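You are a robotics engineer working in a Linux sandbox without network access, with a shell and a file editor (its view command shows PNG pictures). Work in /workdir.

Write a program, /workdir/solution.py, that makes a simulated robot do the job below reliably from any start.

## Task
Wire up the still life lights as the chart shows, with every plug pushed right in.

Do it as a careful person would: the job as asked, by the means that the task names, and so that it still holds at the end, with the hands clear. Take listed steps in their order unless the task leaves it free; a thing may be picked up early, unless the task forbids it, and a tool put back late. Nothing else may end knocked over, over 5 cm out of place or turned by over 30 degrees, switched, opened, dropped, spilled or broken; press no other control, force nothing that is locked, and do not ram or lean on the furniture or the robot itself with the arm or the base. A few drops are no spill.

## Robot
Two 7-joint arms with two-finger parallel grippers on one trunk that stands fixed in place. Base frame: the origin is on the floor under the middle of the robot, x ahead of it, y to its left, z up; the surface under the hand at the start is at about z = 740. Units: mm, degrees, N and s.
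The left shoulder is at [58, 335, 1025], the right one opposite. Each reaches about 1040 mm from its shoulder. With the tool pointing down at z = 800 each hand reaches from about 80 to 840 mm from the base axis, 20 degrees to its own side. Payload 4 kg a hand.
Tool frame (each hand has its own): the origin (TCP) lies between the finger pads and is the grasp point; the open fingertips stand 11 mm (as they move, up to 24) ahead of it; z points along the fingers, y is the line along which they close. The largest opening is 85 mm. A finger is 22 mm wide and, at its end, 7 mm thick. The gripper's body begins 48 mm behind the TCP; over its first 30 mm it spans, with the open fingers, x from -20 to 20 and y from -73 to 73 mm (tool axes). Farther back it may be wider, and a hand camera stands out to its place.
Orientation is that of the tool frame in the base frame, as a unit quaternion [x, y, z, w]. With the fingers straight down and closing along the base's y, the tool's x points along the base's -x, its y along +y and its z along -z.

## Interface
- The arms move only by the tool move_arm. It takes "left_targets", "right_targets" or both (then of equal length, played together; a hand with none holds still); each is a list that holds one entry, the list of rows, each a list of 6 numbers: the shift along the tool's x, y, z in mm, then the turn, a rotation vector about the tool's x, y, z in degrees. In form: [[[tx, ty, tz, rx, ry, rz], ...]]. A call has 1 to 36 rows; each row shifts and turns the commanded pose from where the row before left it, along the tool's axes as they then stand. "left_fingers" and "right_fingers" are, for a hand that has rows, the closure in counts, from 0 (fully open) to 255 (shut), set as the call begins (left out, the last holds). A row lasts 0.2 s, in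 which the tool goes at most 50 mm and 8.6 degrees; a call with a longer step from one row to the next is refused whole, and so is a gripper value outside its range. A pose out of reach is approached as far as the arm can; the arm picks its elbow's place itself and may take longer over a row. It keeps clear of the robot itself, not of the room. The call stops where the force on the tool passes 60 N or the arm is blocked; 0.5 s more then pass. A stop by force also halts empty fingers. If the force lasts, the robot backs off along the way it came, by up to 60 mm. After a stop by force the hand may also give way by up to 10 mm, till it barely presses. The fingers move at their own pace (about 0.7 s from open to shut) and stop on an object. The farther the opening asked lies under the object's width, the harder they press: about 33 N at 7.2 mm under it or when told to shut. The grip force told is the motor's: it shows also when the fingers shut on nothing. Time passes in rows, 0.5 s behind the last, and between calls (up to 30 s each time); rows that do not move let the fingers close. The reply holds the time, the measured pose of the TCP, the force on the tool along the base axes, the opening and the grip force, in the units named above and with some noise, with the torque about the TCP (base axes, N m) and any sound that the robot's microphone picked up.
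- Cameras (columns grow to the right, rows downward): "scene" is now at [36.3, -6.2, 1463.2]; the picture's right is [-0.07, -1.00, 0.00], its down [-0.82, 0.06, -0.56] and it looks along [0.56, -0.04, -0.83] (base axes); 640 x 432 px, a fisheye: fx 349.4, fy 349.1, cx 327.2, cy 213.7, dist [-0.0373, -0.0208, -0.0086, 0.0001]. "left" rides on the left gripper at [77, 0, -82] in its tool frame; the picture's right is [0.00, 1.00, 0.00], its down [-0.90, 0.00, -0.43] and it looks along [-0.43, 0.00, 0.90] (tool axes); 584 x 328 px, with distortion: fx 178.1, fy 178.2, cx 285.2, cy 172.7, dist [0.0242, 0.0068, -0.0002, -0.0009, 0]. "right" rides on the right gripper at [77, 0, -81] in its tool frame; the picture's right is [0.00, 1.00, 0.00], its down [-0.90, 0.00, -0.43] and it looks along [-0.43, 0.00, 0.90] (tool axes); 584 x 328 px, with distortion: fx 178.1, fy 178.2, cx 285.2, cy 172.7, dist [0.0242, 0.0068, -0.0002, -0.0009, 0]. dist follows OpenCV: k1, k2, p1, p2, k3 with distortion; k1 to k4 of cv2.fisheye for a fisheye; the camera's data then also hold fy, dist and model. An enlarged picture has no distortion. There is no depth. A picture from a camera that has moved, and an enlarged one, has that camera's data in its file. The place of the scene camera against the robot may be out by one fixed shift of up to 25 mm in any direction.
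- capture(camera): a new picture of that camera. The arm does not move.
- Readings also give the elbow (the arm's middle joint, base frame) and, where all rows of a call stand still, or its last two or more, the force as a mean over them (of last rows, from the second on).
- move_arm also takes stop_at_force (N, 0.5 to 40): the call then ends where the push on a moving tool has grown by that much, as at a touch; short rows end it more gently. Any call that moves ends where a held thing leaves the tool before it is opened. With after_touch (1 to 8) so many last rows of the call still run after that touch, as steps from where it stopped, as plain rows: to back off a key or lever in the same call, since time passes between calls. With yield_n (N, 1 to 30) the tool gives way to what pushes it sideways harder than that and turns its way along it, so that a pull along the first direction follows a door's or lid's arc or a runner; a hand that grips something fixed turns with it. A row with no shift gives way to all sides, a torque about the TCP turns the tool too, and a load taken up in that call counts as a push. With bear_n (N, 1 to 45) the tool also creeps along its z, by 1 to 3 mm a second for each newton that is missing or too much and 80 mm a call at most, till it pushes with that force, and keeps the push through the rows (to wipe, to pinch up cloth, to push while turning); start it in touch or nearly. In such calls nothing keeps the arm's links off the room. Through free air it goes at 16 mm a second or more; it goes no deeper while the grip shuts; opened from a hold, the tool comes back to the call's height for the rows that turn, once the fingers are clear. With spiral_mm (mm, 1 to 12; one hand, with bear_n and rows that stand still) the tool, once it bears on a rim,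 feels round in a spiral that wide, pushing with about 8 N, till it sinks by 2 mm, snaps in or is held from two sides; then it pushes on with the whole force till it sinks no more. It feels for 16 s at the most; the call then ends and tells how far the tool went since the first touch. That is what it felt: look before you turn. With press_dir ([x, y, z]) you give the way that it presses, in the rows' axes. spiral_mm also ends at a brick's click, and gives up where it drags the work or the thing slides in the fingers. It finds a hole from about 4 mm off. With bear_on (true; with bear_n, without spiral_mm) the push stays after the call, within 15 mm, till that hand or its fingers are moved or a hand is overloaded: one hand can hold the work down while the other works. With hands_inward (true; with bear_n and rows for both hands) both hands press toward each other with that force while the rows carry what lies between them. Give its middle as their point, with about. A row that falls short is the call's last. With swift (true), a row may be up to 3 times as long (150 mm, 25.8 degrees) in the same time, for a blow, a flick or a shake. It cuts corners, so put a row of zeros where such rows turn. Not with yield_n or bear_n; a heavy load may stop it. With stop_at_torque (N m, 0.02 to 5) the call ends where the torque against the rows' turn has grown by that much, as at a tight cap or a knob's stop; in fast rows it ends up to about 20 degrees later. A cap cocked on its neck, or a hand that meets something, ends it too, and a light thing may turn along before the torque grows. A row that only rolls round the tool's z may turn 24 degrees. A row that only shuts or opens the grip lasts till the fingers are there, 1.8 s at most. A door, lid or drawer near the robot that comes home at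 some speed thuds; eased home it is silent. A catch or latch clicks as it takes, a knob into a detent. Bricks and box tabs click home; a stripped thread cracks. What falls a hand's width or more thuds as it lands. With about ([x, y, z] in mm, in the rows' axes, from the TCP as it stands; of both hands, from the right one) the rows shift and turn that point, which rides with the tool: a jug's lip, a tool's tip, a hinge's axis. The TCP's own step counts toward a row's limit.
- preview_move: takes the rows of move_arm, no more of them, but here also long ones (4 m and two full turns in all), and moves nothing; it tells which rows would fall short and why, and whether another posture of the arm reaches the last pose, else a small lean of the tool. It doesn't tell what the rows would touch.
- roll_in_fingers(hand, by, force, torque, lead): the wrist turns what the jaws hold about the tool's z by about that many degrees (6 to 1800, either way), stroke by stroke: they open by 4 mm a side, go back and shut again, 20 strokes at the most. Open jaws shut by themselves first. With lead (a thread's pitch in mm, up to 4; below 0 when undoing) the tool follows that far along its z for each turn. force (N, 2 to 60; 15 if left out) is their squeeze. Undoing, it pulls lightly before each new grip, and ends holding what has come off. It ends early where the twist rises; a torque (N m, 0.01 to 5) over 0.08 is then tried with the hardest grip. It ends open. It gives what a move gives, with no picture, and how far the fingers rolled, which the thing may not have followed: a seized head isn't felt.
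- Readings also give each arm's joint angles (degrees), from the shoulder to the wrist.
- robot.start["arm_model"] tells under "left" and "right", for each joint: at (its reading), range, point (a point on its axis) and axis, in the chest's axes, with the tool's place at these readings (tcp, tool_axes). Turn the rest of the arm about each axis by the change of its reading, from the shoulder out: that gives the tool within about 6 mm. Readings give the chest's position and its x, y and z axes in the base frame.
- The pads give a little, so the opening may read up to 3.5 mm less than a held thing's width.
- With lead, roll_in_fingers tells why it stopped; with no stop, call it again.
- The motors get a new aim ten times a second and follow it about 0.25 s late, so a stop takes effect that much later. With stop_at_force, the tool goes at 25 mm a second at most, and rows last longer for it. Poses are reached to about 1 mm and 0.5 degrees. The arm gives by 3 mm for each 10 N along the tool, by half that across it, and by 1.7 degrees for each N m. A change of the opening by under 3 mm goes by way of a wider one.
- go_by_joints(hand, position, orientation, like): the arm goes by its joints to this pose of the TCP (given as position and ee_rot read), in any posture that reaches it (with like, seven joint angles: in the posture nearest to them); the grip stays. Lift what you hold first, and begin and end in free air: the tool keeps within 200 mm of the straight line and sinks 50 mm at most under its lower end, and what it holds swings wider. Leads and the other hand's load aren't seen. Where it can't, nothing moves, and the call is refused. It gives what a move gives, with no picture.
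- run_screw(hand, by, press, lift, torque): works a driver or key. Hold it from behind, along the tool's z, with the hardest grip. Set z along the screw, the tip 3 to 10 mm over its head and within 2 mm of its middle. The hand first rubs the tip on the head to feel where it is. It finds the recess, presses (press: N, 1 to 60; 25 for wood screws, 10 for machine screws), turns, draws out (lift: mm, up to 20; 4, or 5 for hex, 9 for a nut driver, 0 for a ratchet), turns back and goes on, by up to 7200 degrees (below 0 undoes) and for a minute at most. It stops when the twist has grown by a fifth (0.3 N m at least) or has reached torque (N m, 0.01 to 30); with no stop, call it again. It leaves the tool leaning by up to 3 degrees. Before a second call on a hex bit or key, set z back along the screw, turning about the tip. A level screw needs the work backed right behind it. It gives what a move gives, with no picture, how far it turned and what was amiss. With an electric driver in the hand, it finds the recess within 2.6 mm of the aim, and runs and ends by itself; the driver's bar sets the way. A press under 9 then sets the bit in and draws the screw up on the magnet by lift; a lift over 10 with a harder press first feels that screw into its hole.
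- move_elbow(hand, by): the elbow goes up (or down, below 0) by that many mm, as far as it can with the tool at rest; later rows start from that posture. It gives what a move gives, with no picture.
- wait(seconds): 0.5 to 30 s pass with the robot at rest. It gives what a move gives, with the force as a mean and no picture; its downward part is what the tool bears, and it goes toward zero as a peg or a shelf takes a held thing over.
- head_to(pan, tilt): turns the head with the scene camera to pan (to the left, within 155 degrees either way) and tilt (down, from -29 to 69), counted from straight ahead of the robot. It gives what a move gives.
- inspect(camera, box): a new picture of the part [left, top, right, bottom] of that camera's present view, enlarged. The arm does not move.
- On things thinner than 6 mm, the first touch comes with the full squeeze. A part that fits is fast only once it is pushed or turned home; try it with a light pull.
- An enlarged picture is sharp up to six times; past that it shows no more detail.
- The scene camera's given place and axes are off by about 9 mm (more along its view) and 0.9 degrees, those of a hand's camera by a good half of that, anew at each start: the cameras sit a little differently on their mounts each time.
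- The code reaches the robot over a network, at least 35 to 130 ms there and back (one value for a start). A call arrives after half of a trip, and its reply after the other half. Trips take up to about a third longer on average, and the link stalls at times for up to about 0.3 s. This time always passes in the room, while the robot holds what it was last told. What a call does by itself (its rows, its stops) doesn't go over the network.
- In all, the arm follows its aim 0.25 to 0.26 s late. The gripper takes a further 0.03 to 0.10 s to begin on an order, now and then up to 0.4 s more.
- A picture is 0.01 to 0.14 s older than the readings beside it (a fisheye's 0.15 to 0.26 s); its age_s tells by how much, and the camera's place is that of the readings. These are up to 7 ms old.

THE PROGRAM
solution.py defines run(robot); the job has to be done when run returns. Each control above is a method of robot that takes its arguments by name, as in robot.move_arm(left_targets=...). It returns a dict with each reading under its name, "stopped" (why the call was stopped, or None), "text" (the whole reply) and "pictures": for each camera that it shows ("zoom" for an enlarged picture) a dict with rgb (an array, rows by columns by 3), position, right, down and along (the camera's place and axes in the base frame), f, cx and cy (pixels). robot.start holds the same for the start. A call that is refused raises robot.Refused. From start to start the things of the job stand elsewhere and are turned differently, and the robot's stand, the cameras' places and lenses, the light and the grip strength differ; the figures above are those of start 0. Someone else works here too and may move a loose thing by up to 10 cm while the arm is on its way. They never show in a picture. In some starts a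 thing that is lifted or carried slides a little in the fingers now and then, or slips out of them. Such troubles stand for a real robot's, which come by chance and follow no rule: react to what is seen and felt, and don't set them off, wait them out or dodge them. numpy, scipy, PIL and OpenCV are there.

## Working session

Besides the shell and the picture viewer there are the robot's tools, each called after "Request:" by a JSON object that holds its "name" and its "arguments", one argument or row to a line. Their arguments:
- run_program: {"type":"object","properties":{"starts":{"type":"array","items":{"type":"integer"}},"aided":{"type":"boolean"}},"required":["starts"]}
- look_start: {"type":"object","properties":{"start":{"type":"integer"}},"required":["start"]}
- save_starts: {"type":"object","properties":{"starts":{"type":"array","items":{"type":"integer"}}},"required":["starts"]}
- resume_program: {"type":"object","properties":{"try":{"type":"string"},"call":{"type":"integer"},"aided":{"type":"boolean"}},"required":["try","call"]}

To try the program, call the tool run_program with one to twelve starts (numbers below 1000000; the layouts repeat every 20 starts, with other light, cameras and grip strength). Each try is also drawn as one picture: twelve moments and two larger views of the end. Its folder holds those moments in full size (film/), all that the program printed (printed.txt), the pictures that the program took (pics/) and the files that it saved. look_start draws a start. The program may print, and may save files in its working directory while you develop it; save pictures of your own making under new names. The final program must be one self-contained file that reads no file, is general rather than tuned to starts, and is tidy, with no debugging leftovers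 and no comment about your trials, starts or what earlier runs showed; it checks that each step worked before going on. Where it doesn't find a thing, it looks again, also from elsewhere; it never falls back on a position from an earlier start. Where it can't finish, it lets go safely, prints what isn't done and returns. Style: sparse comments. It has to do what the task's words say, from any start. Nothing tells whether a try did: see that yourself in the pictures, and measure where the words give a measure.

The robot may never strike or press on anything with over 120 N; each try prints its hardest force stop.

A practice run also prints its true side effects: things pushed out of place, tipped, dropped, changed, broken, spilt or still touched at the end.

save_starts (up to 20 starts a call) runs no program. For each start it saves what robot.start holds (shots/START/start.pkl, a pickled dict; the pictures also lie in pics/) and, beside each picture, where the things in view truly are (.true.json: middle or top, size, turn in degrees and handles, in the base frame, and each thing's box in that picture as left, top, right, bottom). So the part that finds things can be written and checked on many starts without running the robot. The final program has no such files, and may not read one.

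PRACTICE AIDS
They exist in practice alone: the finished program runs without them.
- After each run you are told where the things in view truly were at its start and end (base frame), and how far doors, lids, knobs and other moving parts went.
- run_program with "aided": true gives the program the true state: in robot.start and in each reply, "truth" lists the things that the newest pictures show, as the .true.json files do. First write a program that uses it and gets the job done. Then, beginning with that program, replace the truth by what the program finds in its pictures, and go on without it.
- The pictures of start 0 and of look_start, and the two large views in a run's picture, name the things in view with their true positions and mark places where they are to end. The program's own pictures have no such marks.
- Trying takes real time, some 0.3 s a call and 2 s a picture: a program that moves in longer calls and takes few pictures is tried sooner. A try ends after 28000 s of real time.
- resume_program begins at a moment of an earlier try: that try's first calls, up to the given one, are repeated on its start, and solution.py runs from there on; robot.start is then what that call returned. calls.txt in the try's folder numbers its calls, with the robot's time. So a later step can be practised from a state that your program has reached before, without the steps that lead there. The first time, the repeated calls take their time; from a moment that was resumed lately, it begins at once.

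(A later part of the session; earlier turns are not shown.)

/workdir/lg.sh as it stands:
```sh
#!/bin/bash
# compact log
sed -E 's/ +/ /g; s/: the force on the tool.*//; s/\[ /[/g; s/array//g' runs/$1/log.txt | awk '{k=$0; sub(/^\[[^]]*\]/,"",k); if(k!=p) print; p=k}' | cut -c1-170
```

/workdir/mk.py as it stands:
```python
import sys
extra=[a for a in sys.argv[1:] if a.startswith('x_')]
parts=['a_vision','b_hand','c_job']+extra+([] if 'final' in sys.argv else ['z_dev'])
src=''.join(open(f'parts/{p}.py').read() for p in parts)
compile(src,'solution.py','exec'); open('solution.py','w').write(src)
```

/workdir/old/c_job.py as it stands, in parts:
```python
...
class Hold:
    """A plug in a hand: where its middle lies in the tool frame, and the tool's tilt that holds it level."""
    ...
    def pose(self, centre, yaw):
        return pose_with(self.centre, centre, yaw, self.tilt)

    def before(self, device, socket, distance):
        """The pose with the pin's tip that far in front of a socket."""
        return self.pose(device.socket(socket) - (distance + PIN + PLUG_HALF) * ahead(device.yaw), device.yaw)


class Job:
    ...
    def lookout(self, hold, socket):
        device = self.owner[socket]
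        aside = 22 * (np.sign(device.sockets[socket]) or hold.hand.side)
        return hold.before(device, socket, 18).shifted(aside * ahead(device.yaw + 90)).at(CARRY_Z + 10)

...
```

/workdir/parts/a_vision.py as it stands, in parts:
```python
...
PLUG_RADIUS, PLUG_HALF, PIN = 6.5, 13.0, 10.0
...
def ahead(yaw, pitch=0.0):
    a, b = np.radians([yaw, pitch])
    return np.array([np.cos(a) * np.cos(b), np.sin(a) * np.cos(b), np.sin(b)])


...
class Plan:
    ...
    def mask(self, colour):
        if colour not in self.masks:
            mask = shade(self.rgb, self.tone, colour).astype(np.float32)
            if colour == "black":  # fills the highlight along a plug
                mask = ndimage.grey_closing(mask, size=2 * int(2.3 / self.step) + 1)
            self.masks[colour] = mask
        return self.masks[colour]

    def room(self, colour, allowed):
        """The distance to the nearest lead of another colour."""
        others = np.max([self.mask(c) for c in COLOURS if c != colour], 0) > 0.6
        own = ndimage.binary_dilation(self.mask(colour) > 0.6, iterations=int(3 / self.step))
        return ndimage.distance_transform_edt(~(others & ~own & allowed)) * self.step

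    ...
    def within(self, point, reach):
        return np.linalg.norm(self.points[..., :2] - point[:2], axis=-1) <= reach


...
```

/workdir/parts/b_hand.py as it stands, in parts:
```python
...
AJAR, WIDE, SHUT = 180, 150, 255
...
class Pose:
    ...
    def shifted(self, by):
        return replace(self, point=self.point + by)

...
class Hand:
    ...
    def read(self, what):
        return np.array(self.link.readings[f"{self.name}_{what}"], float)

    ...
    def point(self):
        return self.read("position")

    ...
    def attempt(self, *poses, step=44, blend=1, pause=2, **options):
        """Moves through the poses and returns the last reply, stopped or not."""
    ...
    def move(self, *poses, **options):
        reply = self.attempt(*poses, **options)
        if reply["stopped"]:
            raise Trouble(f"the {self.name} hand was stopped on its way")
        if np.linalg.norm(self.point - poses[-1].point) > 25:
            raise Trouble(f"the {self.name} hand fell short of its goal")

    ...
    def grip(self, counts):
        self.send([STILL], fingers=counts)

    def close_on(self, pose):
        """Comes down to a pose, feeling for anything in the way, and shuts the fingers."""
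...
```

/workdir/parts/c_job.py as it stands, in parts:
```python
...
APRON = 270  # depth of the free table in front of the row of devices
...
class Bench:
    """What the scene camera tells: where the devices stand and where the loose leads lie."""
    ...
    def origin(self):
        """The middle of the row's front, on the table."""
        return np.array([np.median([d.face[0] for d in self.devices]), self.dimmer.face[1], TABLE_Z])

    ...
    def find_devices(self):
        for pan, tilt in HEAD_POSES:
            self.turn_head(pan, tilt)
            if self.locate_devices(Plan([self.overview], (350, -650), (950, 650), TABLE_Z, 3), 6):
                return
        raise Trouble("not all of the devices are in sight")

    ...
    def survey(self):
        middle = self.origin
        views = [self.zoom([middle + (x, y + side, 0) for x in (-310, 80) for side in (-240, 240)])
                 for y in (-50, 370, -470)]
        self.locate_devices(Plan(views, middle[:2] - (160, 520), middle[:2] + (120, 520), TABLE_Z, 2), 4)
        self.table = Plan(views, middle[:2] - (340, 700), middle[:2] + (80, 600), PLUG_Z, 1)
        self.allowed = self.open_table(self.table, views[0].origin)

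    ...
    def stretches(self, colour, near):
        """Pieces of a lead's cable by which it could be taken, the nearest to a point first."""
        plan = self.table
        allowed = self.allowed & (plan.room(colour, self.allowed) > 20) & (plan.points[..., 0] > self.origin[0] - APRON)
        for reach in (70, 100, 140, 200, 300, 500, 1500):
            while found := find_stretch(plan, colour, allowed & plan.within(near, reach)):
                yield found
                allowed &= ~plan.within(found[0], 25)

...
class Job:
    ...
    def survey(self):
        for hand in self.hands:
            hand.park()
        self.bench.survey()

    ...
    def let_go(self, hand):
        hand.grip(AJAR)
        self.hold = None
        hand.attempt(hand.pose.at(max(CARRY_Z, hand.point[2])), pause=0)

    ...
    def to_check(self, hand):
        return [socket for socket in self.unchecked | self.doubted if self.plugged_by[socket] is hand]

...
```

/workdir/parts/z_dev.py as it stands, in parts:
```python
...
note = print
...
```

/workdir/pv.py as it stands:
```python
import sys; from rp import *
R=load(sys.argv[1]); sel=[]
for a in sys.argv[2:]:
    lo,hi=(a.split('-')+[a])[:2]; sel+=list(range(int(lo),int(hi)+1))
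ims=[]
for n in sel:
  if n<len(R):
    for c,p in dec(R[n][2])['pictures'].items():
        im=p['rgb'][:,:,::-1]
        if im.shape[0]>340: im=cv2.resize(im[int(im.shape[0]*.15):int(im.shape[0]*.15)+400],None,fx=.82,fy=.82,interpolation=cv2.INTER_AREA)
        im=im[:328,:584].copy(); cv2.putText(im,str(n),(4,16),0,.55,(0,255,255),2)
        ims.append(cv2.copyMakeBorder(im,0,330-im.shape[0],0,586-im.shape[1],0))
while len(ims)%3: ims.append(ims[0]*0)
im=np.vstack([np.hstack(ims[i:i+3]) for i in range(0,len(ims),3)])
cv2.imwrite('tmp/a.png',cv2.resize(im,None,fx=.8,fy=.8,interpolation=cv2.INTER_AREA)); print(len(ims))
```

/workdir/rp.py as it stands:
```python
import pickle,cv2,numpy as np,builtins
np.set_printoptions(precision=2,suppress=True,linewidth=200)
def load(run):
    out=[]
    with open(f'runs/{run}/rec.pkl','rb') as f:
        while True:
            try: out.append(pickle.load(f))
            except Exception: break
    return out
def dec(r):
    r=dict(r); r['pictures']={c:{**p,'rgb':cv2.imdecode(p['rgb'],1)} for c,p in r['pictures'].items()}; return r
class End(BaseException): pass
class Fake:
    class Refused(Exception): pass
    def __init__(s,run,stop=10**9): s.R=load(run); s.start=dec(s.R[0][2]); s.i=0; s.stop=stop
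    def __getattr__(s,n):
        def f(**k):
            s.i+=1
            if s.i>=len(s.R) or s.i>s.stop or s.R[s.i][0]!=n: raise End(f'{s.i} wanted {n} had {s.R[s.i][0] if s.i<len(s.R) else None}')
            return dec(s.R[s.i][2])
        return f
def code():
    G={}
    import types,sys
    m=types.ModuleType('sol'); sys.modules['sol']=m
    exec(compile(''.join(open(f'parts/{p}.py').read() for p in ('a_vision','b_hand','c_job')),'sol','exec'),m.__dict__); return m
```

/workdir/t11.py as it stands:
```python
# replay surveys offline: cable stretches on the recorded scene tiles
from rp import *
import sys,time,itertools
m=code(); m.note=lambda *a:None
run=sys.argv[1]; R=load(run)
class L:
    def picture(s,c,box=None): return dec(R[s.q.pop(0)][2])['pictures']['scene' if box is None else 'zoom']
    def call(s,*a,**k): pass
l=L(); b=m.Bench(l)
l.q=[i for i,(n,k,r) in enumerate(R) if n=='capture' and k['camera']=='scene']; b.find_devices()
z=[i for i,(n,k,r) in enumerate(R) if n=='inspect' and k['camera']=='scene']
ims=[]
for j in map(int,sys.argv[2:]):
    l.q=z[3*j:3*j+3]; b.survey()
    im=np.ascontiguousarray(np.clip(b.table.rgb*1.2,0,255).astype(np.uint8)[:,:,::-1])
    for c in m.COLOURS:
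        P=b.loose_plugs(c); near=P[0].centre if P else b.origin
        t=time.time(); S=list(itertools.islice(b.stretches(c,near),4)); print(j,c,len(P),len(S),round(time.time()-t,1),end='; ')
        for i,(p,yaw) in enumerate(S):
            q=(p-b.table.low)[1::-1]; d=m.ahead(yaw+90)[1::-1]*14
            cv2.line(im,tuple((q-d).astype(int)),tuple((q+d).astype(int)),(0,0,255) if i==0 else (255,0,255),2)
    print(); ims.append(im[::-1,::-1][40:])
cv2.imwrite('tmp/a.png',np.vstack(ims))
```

View /workdir/tmp/a.png

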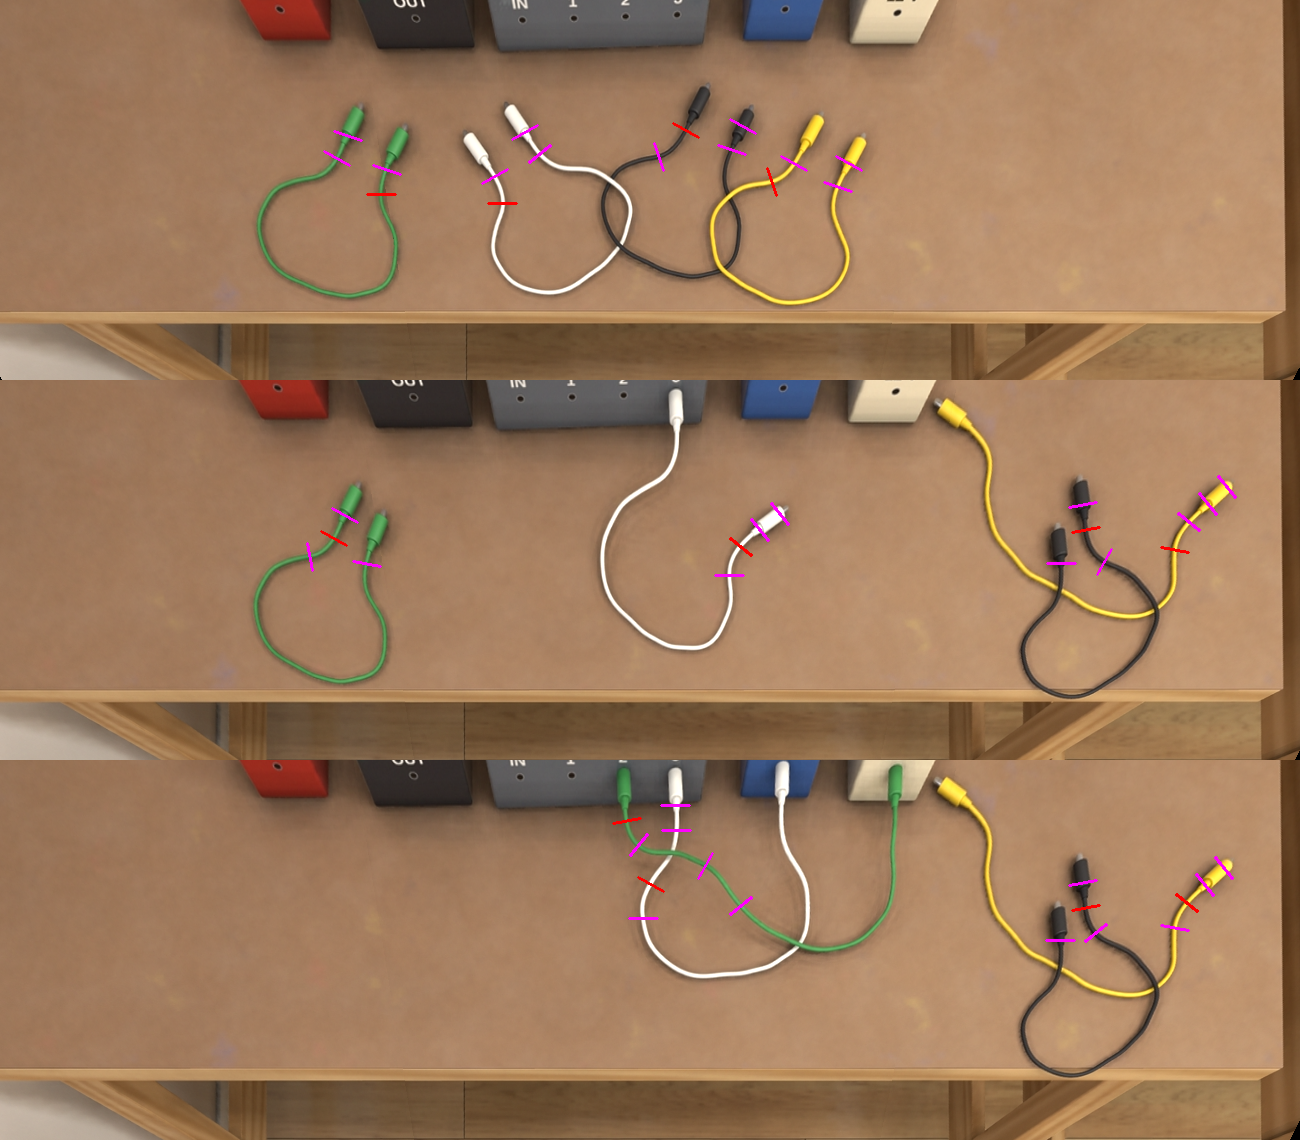

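```bash
cd /workdir && python - <<'E'
def sub(path, pairs):
    s=open(path).read()
    for a,b in pairs:
        assert s.count(a)==1,(path,s.count(a),a)
        s=s.replace(a,b)
    open(path,'w').write(s)
sub('parts/c_job.py',[
('''        allowed = self.allowed & (plan.room(colour, self.allowed) > 20) & (plan.points[..., 0] > self.origin[0] - APRON)
''','''        bodies = (ndimage.gaussian_filter(plan.mask(colour), 3 / plan.step) > 0.75) & self.allowed
        allowed = self.allowed & (plan.points[..., 0] > self.origin[0] - APRON) & (plan.room(colour, self.allowed) > 20)
        if bodies.any():
            allowed &= ndimage.distance_transform_edt(~bodies) * plan.step > 25
        for socket in self.seated:
            allowed &= ~plan.within(self.socket(socket) - 40 * ahead(self.owner[socket].yaw), 60)
'''),
])
E
cat > parts/x_fault.py <<'E'


# ---- fault injection (development only)
_F = Counter()
_loose = Bench.loose_plugs
def _blind(self, colour):
    plugs = _loose(self, colour)
    if colour == "white" and len(self.seated) == 1 and not _F["blind"]:
        _F["blind"] = 1; note("NOTE inject: scene blind"); return []
    return plugs
Bench.loose_plugs = _blind
_best = Job.best_grasp
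def _nograsp(self, plugs, hands):
    if plugs and plugs[0].colour == "green" and len(self.bench.seated) == 3 and _F["nog"] < 2:
        _F["nog"] += 1; note("NOTE inject: no grasp"); return None
    if plugs and plugs[0].colour == "yellow" and len(self.bench.seated) == 6 and _F["noy"] < 2:
        _F["noy"] += 1; note("NOTE inject: no grasp"); return None
    return _best(self, plugs, hands)
Job.best_grasp = _nograsp
_carry = Job.carry
def _drop(self, *poses, **options):
    _carry(self, *poses, **options)
    if self.hold.colour == "black" and len(self.bench.seated) == 4 and not _F["drop"] and self.hold.hand.point[2] > 1150:
        _F["drop"] = 1; note("NOTE inject: drop")
        self.hold.hand.grip(AJAR); self.hold.hand.grip(SHUT)
        _carry(self, self.hold.hand.pose)
Job.carry = _drop
_recheck = Job.recheck
def _pull(self, hand):
    if not _F[hand.name]:
        _F[hand.name] = 1
        socket = sorted(self.to_check(hand))[-1]
        device, hold = self.bench.owner[socket], Hold(hand, None)
        out = 30 if hand.side > 0 else 7
        note(f"NOTE inject: pull {socket} by {out}")
        hand.move(hold.lookout(device, socket), fingers=AJAR)
        hand.close_on(hold.before(device, socket, 2 - PIN))
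        for _ in range(4):
            hand.attempt(hand.pose.shifted(-out / 4 * ahead(device.yaw)), step=2)
            note("  pull", hand.point, hand.read("ft_force"))
        self.let_go(hand)
        return
    _recheck(self, hand)
Job.recheck = _pull
_ring = find_ring
def find_ring(view, near, yaw, sideways, upward):
    mt, best = cv2.matchTemplate, []
    def spy(*a):
        r = mt(*a); best.append(r.max()); return r
    cv2.matchTemplate = spy
    try:
        return _ring(view, near, yaw, sideways, upward)
    finally:
        cv2.matchTemplate = mt
        if sideways == 16: note(f"  ring score {max(best):.2f}")
E
python t11.py 013_start44 4 >/dev/null; python mk.py x_fault
```

```text
(no output)
```

Request:
{"name": "run_program", "arguments": {
  "starts": [16,17,18,19],
  "aided": true
}}

```text
start 16: the program ran to its end; ended at 1532 s after 914 calls; force stops 0; side effects: none; picture: runs/014_start16/film.png
truly, at the start (base frame, mm): green lead middle [368.0, 341.0, 739.0]; green plug middle [476.0, 320.0, 746.0], turned -113.0 degrees; green plug middle [456.0, 276.0, 746.0], turned -113.0 degrees; white lead middle [413.0, 159.0, 742.0]; white plug middle [522.0, 173.0, 746.0], turned -96.0 degrees; white plug middle [517.0, 124.0, 747.0], turned -93.0 degrees; black lead middle [458.0, 71.0, 743.0]; black plug middle [568.0, 65.0, 746.0], turned -105.0 degrees; black plug middle [554.0, 17.0, 746.0], turned -106.0 degrees; yellow lead middle [473.0, -290.0, 742.0]; yellow plug middle [540.0, -203.0, 746.0], turned -51.0 degrees; yellow plug middle [572.0, -242.0, 746.0], turned -51.0 degrees; blue spotlight middle [698.0, -114.0, 807.0], turned -94.0 degrees; cream spotlight middle [699.0, -239.0, 807.0], turned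 -90.0 degrees; battery pack middle [675.0, 230.0, 782.0], turned -82.0 degrees; lamp dimmer middle [685.0, 50.0, 777.0], turned -90.0 degrees
truly, at the end (base frame, mm): green lead middle [533.0, -130.0, 769.0]; green plug middle [622.0, -239.0, 780.0], turned 90.0 degrees; green plug middle [623.0, 25.0, 780.0], turned -90.0 degrees; white lead middle [514.0, -56.0, 758.0]; white plug middle [623.0, -25.0, 780.0], turned -90.0 degrees; white plug middle [620.0, -103.0, 780.0], turned -97.0 degrees; black lead middle [511.0, 182.0, 779.0]; black plug middle [612.0, 222.0, 780.0], turned -83.0 degrees; black plug middle [623.0, 125.0, 780.0], turned 90.0 degrees; yellow lead middle [536.0, 233.0, 775.0]; yellow plug middle [622.0, 75.0, 779.0], turned -91.0 degrees; yellow plug middle [621.0, 359.0, 780.0], turned 91.0 degrees

start 17: the program ran to its end; ended at 1473 s after 864 calls; force stops 0; side effects: none; picture: runs/014_start17/film.png
truly, at the start (base frame, mm): green lead middle [511.0, 239.0, 744.0]; green plug middle [586.0, 317.0, 747.0], turned -59.0 degrees; green plug middle [616.0, 275.0, 746.0], turned -57.0 degrees; white lead middle [498.0, 240.0, 744.0]; white plug middle [601.0, 199.0, 747.0], turned -125.0 degrees; white plug middle [571.0, 156.0, 747.0], turned -128.0 degrees; black lead middle [474.0, 15.0, 742.0]; black plug middle [582.0, 34.0, 746.0], turned -93.0 degrees; black plug middle [580.0, -16.0, 746.0], turned -93.0 degrees; yellow lead middle [502.0, -273.0, 742.0]; yellow plug middle [596.0, -215.0, 746.0], turned -72.0 degrees; yellow plug middle [611.0, -263.0, 746.0], turned -72.0 degrees; blue spotlight middle [750.0, -134.0, 807.0], turned -90.0 degrees; cream spotlight middle [749.0, -240.0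, 807.0], turned -90.0 degrees; lamp dimmer middle [725.0, 53.0, 777.0], turned -95.0 degrees
truly, at the end (base frame, mm): green lead middle [566.0, -101.0, 777.0]; green plug middle [662.0, 32.0, 780.0], turned 86.0 degrees; green plug middle [672.0, -239.0, 780.0], turned -91.0 degrees; white lead middle [574.0, -81.0, 777.0]; white plug middle [672.0, -129.0, 780.0], turned 88.0 degrees; white plug middle [658.0, -18.0, 780.0], turned -94.0 degrees; black lead middle [560.0, 183.0, 756.0]; black plug middle [669.0, 231.0, 780.0], turned -88.0 degrees; black plug middle [665.0, 132.0, 780.0], turned -94.0 degrees; yellow lead middle [570.0, 225.0, 759.0]; yellow plug middle [671.0, 360.0, 780.0], turned -90.0 degrees; yellow plug middle [665.0, 82.0, 780.0], turned -94.0 degrees

start 18: the program ran to its end; ended at 1663 s after 975 calls; force stops 0; side effects: none; picture: runs/014_start18/film.png
truly, at the start (base frame, mm): green lead middle [423.0, 219.0, 742.0]; green plug middle [525.0, 177.0, 746.0], turned -126.0 degrees; green plug middle [496.0, 137.0, 746.0], turned -126.0 degrees; white lead middle [423.0, -59.0, 744.0]; white plug middle [528.0, -22.0, 746.0], turned -82.0 degrees; white plug middle [534.0, -74.0, 747.0], turned -87.0 degrees; black lead middle [440.0, -152.0, 744.0]; black plug middle [549.0, -108.0, 746.0], turned -83.0 degrees; black plug middle [543.0, -166.0, 746.0], turned -81.0 degrees; yellow lead middle [448.0, -293.0, 743.0]; yellow plug middle [539.0, -251.0, 746.0], turned -79.0 degrees; yellow plug middle [565.0, -290.0, 746.0], turned -78.0 degrees; battery pack middle [663.0, 84.0, 782.0], turned -93.0 degrees; blue spotlight middle [696.0, -266.0, 807.0], turned -88.0 degrees; red spotlight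 middle [682.0, 201.0, 807.0], turned -91.0 degrees; cream spotlight middle [699.0, -390.0, 807.0], turned -90.0 degrees
truly, at the end (base frame, mm): green lead middle [535.0, -136.0, 759.0]; green plug middle [535.0, -236.0, 752.0], turned -174.0 degrees; green plug middle [608.0, -127.0, 780.0], turned -87.0 degrees; white lead middle [510.0, -258.0, 763.0]; white plug middle [618.0, -264.0, 780.0], turned 93.0 degrees; white plug middle [610.0, -177.0, 779.0], turned -89.0 degrees; black lead middle [523.0, 7.0, 760.0]; black plug middle [604.0, -27.0, 780.0], turned -88.0 degrees; black plug middle [600.0, 88.0, 780.0], turned -93.0 degrees; yellow lead middle [417.0, -79.0, 732.0]; yellow plug middle [352.0, -60.0, 576.0], turned 3.0 degrees; yellow plug middle [606.0, -77.0, 780.0], turned -89.0 degrees

start 19: the program ran to its end; ended at 1132 s after 695 calls; force stops 0; side effects: none; picture: runs/014_start19/film.png
truly, at the start (base frame, mm): green lead middle [373.0, 122.0, 742.0]; green plug middle [482.0, 103.0, 746.0], turned -113.0 degrees; green plug middle [462.0, 57.0, 746.0], turned -113.0 degrees; white lead middle [364.0, -113.0, 743.0]; white plug middle [458.0, -55.0, 746.0], turned -72.0 degrees; white plug middle [473.0, -103.0, 746.0], turned -72.0 degrees; black lead middle [346.0, -204.0, 743.0]; black plug middle [457.0, -196.0, 747.0], turned -96.0 degrees; black plug middle [447.0, -243.0, 746.0], turned -98.0 degrees; yellow lead middle [281.0, -379.0, 741.0]; yellow plug middle [375.0, -321.0, 746.0], turned -71.0 degrees; yellow plug middle [391.0, -368.0, 746.0], turned -71.0 degrees; battery pack middle [585.0, 90.0, 782.0], turned -90.0 degrees; lamp dimmer middle [572.0, -96.0, 777.0], turned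 -91.0 degrees; red spotlight middle [596.0, 203.0, 807.0], turned -90.0 degrees; blue spotlight middle [597.0, -271.0, 807.0], turned -94.0 degrees
truly, at the end (base frame, mm): green lead middle [415.0, -252.0, 754.0]; green plug middle [508.0, -122.0, 780.0], turned -89.0 degrees; green plug middle [521.0, -383.0, 780.0], turned -87.0 degrees; white lead middle [410.0, -245.0, 775.0]; white plug middle [520.0, -261.0, 780.0], turned 86.0 degrees; white plug middle [508.0, -171.0, 780.0], turned -91.0 degrees; black lead middle [433.0, 21.0, 761.0]; black plug middle [508.0, -21.0, 780.0], turned -90.0 degrees; black plug middle [522.0, 90.0, 780.0], turned -90.0 degrees; yellow lead middle [420.0, 72.0, 755.0]; yellow plug middle [520.0, 211.0, 781.0], turned -91.0 degrees; yellow plug middle [508.0, -71.0, 780.0], turned -91.0 degrees
```

```bash
cd /workdir && cat > ev.sh <<'E'
#!/bin/bash
./lg.sh $1 | grep -E 'Looking|aside|pop|thud|reach|refused|left the|blocked|Traceback|TUG|SEARCH|ot done|NOTE|ring score|chart|CLEAR|BRING|CONNECT|TROUBLE|plugs are|Error|line ' | sed -E 's/^\[([0-9]+) [0-9]+s\]/\1/; s/Looking again: the/!/; s/ring score/rs/' | cut -c1-80 | tr '\n' ';'; echo
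E
chmod +x ev.sh; ./ev.sh 014_start19; echo; ./ev.sh 014_start18
```

```text
7 chart 0 {'black': ['OUT', 'IN'], 'white': ['3', 'BLUE'], 'yellow': ['RED', '1';40 CLEAR yellow;65 CLEAR black;88 BRING white;107 rs 0.98;122 CONNECT white;122 NOTE inject: scene blind;122 SEARCH white;133 ! white plug is not where it was seen.;140 CONNECT white;156 rs 0.95;171 BRING green;189 rs 0.97;203 CONNECT green;205 NOTE inject: no grasp;205 TUG green near [-83. -275. 6.5];218 > right hand out of reach, approached as far as the arm can: row 1 (row 1: j;225 CONNECT green;245 aside at [-100.6 -290. 6.5];254 CONNECT green;269 rs 0.99;284 BRING black;297 ! black plug is not squarely in the fingers.;304 BRING black;321 NOTE inject: drop;322 > heard: thud;324 ! plug slipped in the fingers.;331 BRING black;333 SEARCH black;361 aside at [-110.6 75. 6.5];370 CONNECT black;388 rs 0.97;402 CONNECT black;416 aside at [-100.3 188.3 6.5];425 CONNECT black;441 rs 0.90;455 BRING yellow;457 NOTE inject: no grasp;457 TUG yellow near [-108. -552. 6.5];475 BRING yellow;493 rs 0.97;508 CONNECT yellow;524 rs 0.94;541 NOTE inject: pull RED by 30;549 > heard: pop;560 rs 0.95;560 NOTE RED is empty;562 rs 0.65;574 rs 0.55;587 CONNECT yellow;604 rs 0.96;620 rs 0.48;625 NOTE inject: pull IN by 7;644 rs 0.54;654 rs 0.42;664 rs 0.42;674 rs 0.51;684 rs 0.57;695 8 of 8 plugs are in.;

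7 chart 0 {'black': ['OUT', 'IN'], 'white': ['3', 'BLUE'], 'yellow': ['RED', '1';40 CLEAR yellow;65 CLEAR black;89 BRING white;107 rs 0.97;122 CONNECT white;122 NOTE inject: scene blind;122 SEARCH white;138 ! white plug is not where it was seen.;145 CONNECT white;162 rs 0.97;176 BRING green;194 rs 0.95;209 CONNECT green;211 NOTE inject: no grasp;211 TUG green near [-126. -245. 6.5];228 CONNECT green;233 ! green plug is not where it was seen.;240 CONNECT green;245 ! green plug is not where it was seen.;252 CONNECT green;254 TUG green near [-64. -48. 6.5];271 CONNECT green;276 ! green plug is not where it was seen.;283 CONNECT green;288 ! green plug is not where it was seen.;295 CONNECT green;297 TUG green near [-61. -51. 6.5];314 CONNECT green;319 ! green plug is not where it was seen.;326 CONNECT green;331 ! green plug is not where it was seen.;338 CONNECT green;340 TUG green near [-72. -76. 6.5];356 CONNECT green;361 ! green plug is not where it was seen.;368 CONNECT green;373 ! green plug is not where it was seen.;380 CONNECT green;382 TUG green near [-45. -48. 6.5];400 BRING black;419 aside at [-100.8 75. 6.5];428 CONNECT black;444 rs 0.96;459 CONNECT black;474 rs 0.90;491 BRING yellow;511 rs 0.97;525 CONNECT yellow;527 NOTE inject: no grasp;527 TUG yellow near [-122. 302. 6.5];545 CONNECT yellow;547 TUG yellow near [-59. 174. 6.5];565 CONNECT yellow;570 ! yellow plug is not where it was seen.;577 CONNECT yellow;582 ! yellow plug is not where it was seen.;589 CONNECT yellow;589 SEARCH yellow;603 TUG yellow near [-315. 60. 6.5];621 CONNECT yellow;621 SEARCH yellow;635 TUG yellow near [-7.2 318.5 40. ];654 CONNECT yellow;659 ! yellow plug is not where it was seen.;666 CONNECT yellow;671 ! yellow plug is not where it was seen.;678 CONNECT yellow;678 SEARCH yellow;692 TUG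 yellow near [-324. 52. 6.5];711 CONNECT yellow;711 SEARCH yellow;725 TUG yellow near [-7.2 318.5 40. ];741 CONNECT yellow;741 SEARCH yellow;755 TUG yellow near [-7.2 318.5 40. ];773 CONNECT yellow;773 SEARCH yellow;787 TUG yellow near [-7.2 318.5 40. ];804 CONNECT yellow;810 ! yellow plug is not where it was seen.;817 NOTE inject: pull OUT by 30;825 > heard: pop;836 rs 0.87;836 NOTE OUT is empty;838 rs 0.61;851 CONNECT black;862 > stopped in row 1 (left hand): the held thing left the tool; the commanded ;862 ! black plug is not squarely in the fingers.;869 CONNECT black;888 rs 0.89;905 rs 0.62;910 NOTE inject: pull IN by 7;929 rs 0.42;942 rs 0.42;951 rs 0.53;962 rs 0.64;975 Not done: the green lead is not plugged into CREAM.;975 Not done: the yellow lead is not plugged into RED.;975 6 of 8 plugs are in.;
```

```bash
cd /workdir && ./lg.sh 014_start18 | awk -F'[][ ]' '($2>=120 && $2<=140) || ($2>=205 && $2<=275)|| ($2>=525 && $2<=606)' | cut -c1-130; cat > sv.py <<'E'
# top-down plans of the surveys that precede the given calls
from rp import *
import sys
m=code(); m.note=lambda *a:None
run=sys.argv[1]; R=load(run)
class L:
    def picture(s,c,box=None): return dec(R[s.q.pop(0)][2])['pictures']['scene' if box is None else 'zoom']
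    def call(s,*a,**k): pass
l=L(); b=m.Bench(l)
l.q=[i for i,(n,k,r) in enumerate(R) if n=='capture' and k['camera']=='scene']; b.find_devices()
z=[i for i,(n,k,r) in enumerate(R) if n=='inspect' and k['camera']=='scene']
ims=[]
for j in map(int,sys.argv[2:]):
    l.q=[i for i in z if i<=j][-3:]; b.survey()
    im=np.clip(b.table.rgb*1.2,0,255).astype(np.uint8)[::-1,::-1,::-1][20:,100:]
    im=cv2.resize(im,None,fx=.62,fy=.62,interpolation=cv2.INTER_AREA); cv2.putText(im,str(j),(4,16),0,.55,(0,255,255),2); ims.append(im)
while len(ims)%2: ims.append(ims[0]*0)
cv2.imwrite('tmp/a.png',np.vstack([np.hstack(ims[i:i+2]) for i in range(0,len(ims),2)]))
E
python sv.py 014_start18 209 228 271 314 525 545 565 621
```

```text
[122 226s] CONNECT white
[122 226s] NOTE inject: scene blind
[122 226s] SEARCH white
[132 251s] white plugs [(([-268., -427.]), 90, 0.87)]
[135 251s] right takes [-268. -427.] skew 0 cost 16
[138 262s] Looking again: the white plug is not where it was seen.
[209 386s] CONNECT green
[209 386s] green plugs [(([-126., -245.]), -56, 1.28)]
[211 386s] NOTE inject: no grasp
[211 386s] TUG green near [-126. -245. 6.5]
[218 400s] grasp off [1.1 0.5 0.5] force [-0.3 -0.3 0.5] width 3.3
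[228 425s] CONNECT green
[228 425s] green plugs [(([-83., -137.]), -96, 1.29)]
[231 425s] right takes [-83. -137.] skew 0 cost 23
[233 432s] Looking again: the green plug is not where it was seen.
[240 440s] CONNECT green
[240 440s] green plugs [(([-83., -137.]), -96, 1.29)]
[243 440s] right takes [-83. -137.] skew 0 cost 323
[245 448s] Looking again: the green plug is not where it was seen.
[252 456s] CONNECT green
[252 456s] green plugs [(([-64., -48.]), 60, 0.97)]
[254 456s] TUG green near [-64. -48. 6.5]
[262 472s] grasp off [0.6 1.1 0. ] force [-0.3 1.7 2.2] width 1.6
[263 474s] > stopped in row 2 (right hand)
[271 484s] CONNECT green
[271 484s] green plugs [(([-84., -138.]), -100, 1.29)]
[274 484s] right takes [-84. -138.] skew 0 cost 31
[525 880s] CONNECT yellow
[525 880s] yellow plugs [(([-122., 302.]), 80, 1.28)]
[527 880s] NOTE inject: no grasp
[527 880s] TUG yellow near [-122. 302. 6.5]
[535 895s] grasp off [-0.4 0.5 0. ] force [1.1 0.3 1.4] width 3.0
[545 918s] CONNECT yellow
[545 918s] yellow plugs [(([-59., 174.]), 38, 1.21)]
[547 918s] TUG yellow near [-59. 174. 6.5]
[555 934s] grasp off [-1.3 -1.8 0.6] force [-0.2 0.3 0.5] width 2.3
[565 956s] CONNECT yellow
[565 956s] yellow plugs [(([-315., 60.]), 166, 0.91)]
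[568 956s] left takes [-315. 60.] skew 0 cost 1
[570 965s] Looking again: the yellow plug is not where it was seen.
[577 975s] CONNECT yellow
[577 975s] yellow plugs [(([-322., 66.]), 22, 0.88)]
[580 975s] left takes [-322. 66.] skew 0 cost 300
[582 982s] Looking again: the yellow plug is not where it was seen.
[589 989s] CONNECT yellow
[589 989s] SEARCH yellow
[601 1018s] yellow plugs []
[603 1018s] TUG yellow near [-315. 60. 6.5]
```

View /workdir/tmp/a.png

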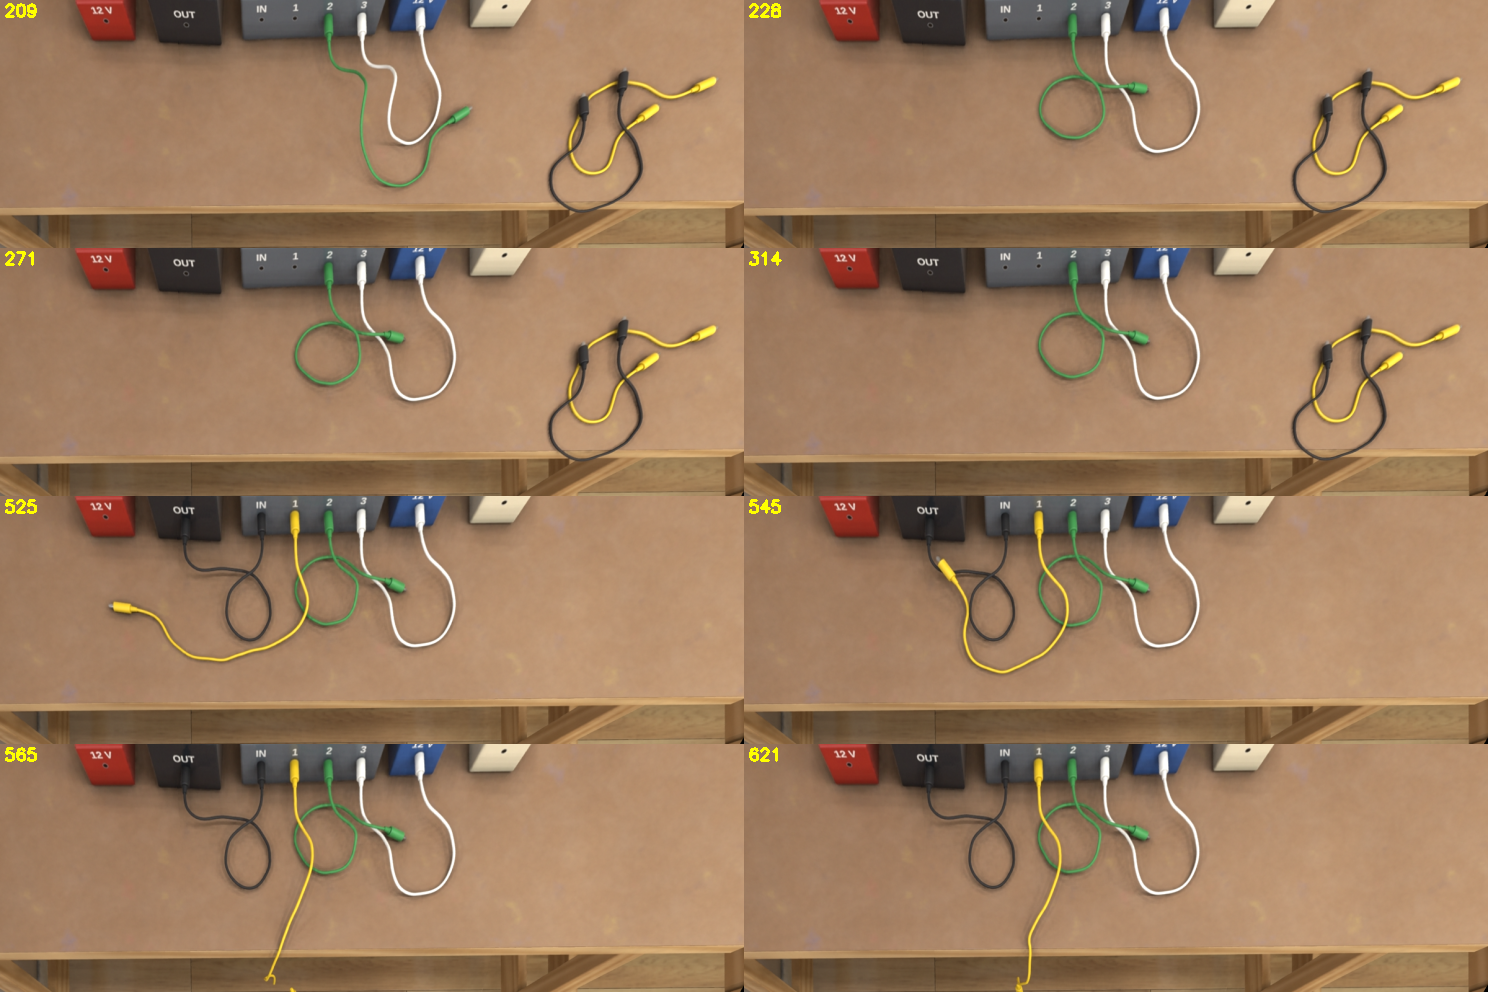

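```bash
cd /workdir && python pv.py 014_start18 123-132 233 245 276; for s in 16 17; do ./ev.sh 014_start$s | sed 's/CONNECT/C/g; s/plug is not where it was seen/nw/g'; done
```

```text
6
7 chart 0 {'black': ['OUT', 'IN'], 'white': ['3', 'BLUE'], 'yellow': ['RED', '1';40 CLEAR yellow;64 CLEAR black;88 BRING white;107 rs 0.97;125 C white;125 NOTE inject: scene blind;125 SEARCH white;136 ! white nw.;143 C white;160 rs 0.96;175 BRING green;192 rs 0.97;210 C green;212 NOTE inject: no grasp;212 TUG green near [-126. -333. 6.5];229 C green;244 rs 0.99;260 BRING black;274 NOTE inject: drop;275 > heard: thud;277 ! plug slipped in the fingers.;284 BRING black;289 ! black nw.;296 BRING black;313 > heard: thud;313 > stopped in row 12 (right hand): the held thing left the tool; the commande;313 ! right hand was stopped on its way.;320 BRING black;338 rs 0.97;352 C black;368 rs 0.91;382 BRING yellow;384 NOTE inject: no grasp;384 TUG yellow near [-108. -560. 6.5];404 BRING yellow;417 ! yellow plug is not squarely in the fingers.;424 BRING yellow;438 ! yellow plug is not squarely in the fingers.;445 BRING yellow;458 ! yellow plug is not squarely in the fingers.;465 BRING yellow;467 SEARCH yellow;487 ! yellow plug is not squarely in the fingers.;494 BRING yellow;506 ! yellow plug is not squarely in the fingers.;513 BRING yellow;515 SEARCH yellow;527 TUG yellow near [-134. -582. 6.5];530 ! yellow cable is not where it was seen.;537 BRING yellow;539 SEARCH yellow;551 TUG yellow near [-134. -582. 6.5];569 BRING yellow;587 rs 0.98;605 C yellow;621 rs 0.96;633 NOTE inject: pull RED by 30;641 > heard: pop;652 rs 0.95;652 NOTE RED is empty;654 rs 0.66;664 rs 0.62;675 rs 0.63;685 rs 0.41;700 C yellow;717 rs 0.96;732 rs 0.48;737 NOTE inject: pull CREAM by 7;758 rs 0.54;767 rs 0.46;776 rs 0.47;778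 ! right hand was stopped on its way.;787 rs 0.47;789 ! right hand was stopped on its way.;798 rs 0.42;800 ! right hand was stopped on its way.;809 rs 0.49;811 ! right hand was stopped on its way.;820 rs 0.47;822 ! right hand was stopped on its way.;831 rs 0.46;833 ! right hand was stopped on its way.;842 rs 0.51;844 ! right hand was stopped on its way.;853 rs 0.45;855 ! right hand was stopped on its way.;864 rs 0.44;866 ! right hand was stopped on its way.;875 rs 0.45;877 ! right hand was stopped on its way.;886 rs 0.46;888 ! right hand was stopped on its way.;897 rs 0.47;899 ! right hand was stopped on its way.;908 rs 0.50;910 ! right hand was stopped on its way.;914 Not done: the yellow plug may be loose in 1.;914 8 of 8 plugs are in.;
7 chart 0 {'black': ['OUT', 'IN'], 'white': ['3', 'BLUE'], 'yellow': ['RED', '1';40 CLEAR yellow;63 CLEAR black;86 BRING white;104 rs 0.98;123 C white;123 NOTE inject: scene blind;123 SEARCH white;150 aside at [-103.8 -218.2 6.5];159 C white;175 rs 0.94;189 BRING green;201 ! green plug is not squarely in the fingers.;208 BRING green;226 rs 0.96;244 C green;246 NOTE inject: no grasp;246 TUG green near [-144. -277. 6.5];264 C green;277 > stopped in row 2 (right hand): the held thing left the tool; the commanded;277 ! right hand was stopped on its way.;278 TROUBLE2 the right hand was stopped on its way;289 C green;302 ! right hand was stopped on its way.;303 TROUBLE2 the right hand was stopped on its way;314 C green;330 ! right hand was stopped on its way.;331 TROUBLE2 the right hand was stopped on its way;334 > heard: thud;342 C green;344 TUG green near [-52. -169. 6.5];363 C green;381 rs 0.96;394 BRING black;410 NOTE inject: drop;411 > heard: thud;413 ! plug slipped in the fingers.;420 BRING black;437 > right hand out of reach, approached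 as far as the arm can: row 18 (row 18:;437 ! right hand fell short of its goal.;439 aside at [-89.9 -410.3 6.5];450 BRING black;468 rs 0.95;478 > right hand out of reach, approached as far as the arm can: row 1 (row 1: j;482 C black;499 rs 0.85;513 BRING yellow;515 NOTE inject: no grasp;515 TUG yellow near [-133. -529. 6.5];533 BRING yellow;551 rs 0.96;564 C yellow;580 rs 0.91;594 NOTE inject: pull RED by 30;604 > heard: pop;615 rs 0.96;615 NOTE RED is empty;617 rs 0.64;628 rs 0.41;641 C yellow;659 rs 0.96;676 rs 0.49;681 NOTE inject: pull IN by 7;700 rs 0.56;710 rs 0.42;720 rs 0.64;730 rs 0.54;739 rs 0.61;740 > right hand out of reach, approached as far as the arm can: row 1 (row 1: j;740 ! right hand fell short of its goal.;743 > right hand out of reach, approached as far as the arm can: row 1 (row 1: j;749 rs 0.62;750 > right hand out of reach, approached as far as the arm can: row 1 (row 1: j;750 ! right hand fell short of its goal.;759 rs 0.63;760 > right hand out of reach, approached as far as the arm can: row 1 (row 1: j;760 ! right hand fell short of its goal.;763 > right hand out of reach, approached as far as the arm can: row 1 (row 1: j;768 > right hand out of reach, approached as far as the arm can: row 28 (row 28:;769 rs 0.62;770 > right hand out of reach, approached as far as the arm can: row 1 (row 1: j;770 ! right hand fell short of its goal.;779 rs 0.62;780 > right hand out of reach, approached as far as the arm can: row 1 (row 1: j;780 ! right hand fell short of its goal.;783 > right hand out of reach, approached as far as the arm can: row 1 (row 1: j;789 rs 0.63;790 > right hand out of reach, approached as far as the arm can: row 1 (row 1: j;790 ! right hand fell short of its goal.;799 rs 0.64;800 > right hand out of reach, approached as far as the arm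 can: row 1 (row 1: j;800 ! right hand fell short of its goal.;803 > right hand out of reach, approached as far as the arm can: row 1 (row 1: j;809 rs 0.63;810 > right hand out of reach, approached as far as the arm can: row 1 (row 1: j;810 ! right hand fell short of its goal.;819 rs 0.61;820 > right hand out of reach, approached as far as the arm can: row 1 (row 1: j;820 ! right hand fell short of its goal.;829 rs 0.62;830 > right hand out of reach, approached as far as the arm can: row 1 (row 1: j;830 ! right hand fell short of its goal.;833 > right hand out of reach, approached as far as the arm can: row 1 (row 1: j;839 rs 0.61;840 > right hand out of reach, approached as far as the arm can: row 1 (row 1: j;840 ! right hand fell short of its goal.;843 > right hand out of reach, approached as far as the arm can: row 1 (row 1: j;849 rs 0.60;850 > right hand out of reach, approached as far as the arm can: row 1 (row 1: j;850 ! right hand fell short of its goal.;859 rs 0.62;860 > right hand out of reach, approached as far as the arm can: row 1 (row 1: j;860 ! right hand fell short of its goal.;863 > right hand out of reach, approached as far as the arm can: row 1 (row 1: j;864 Not done: the black plug may be loose in IN.;864 8 of 8 plugs are in.;
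```

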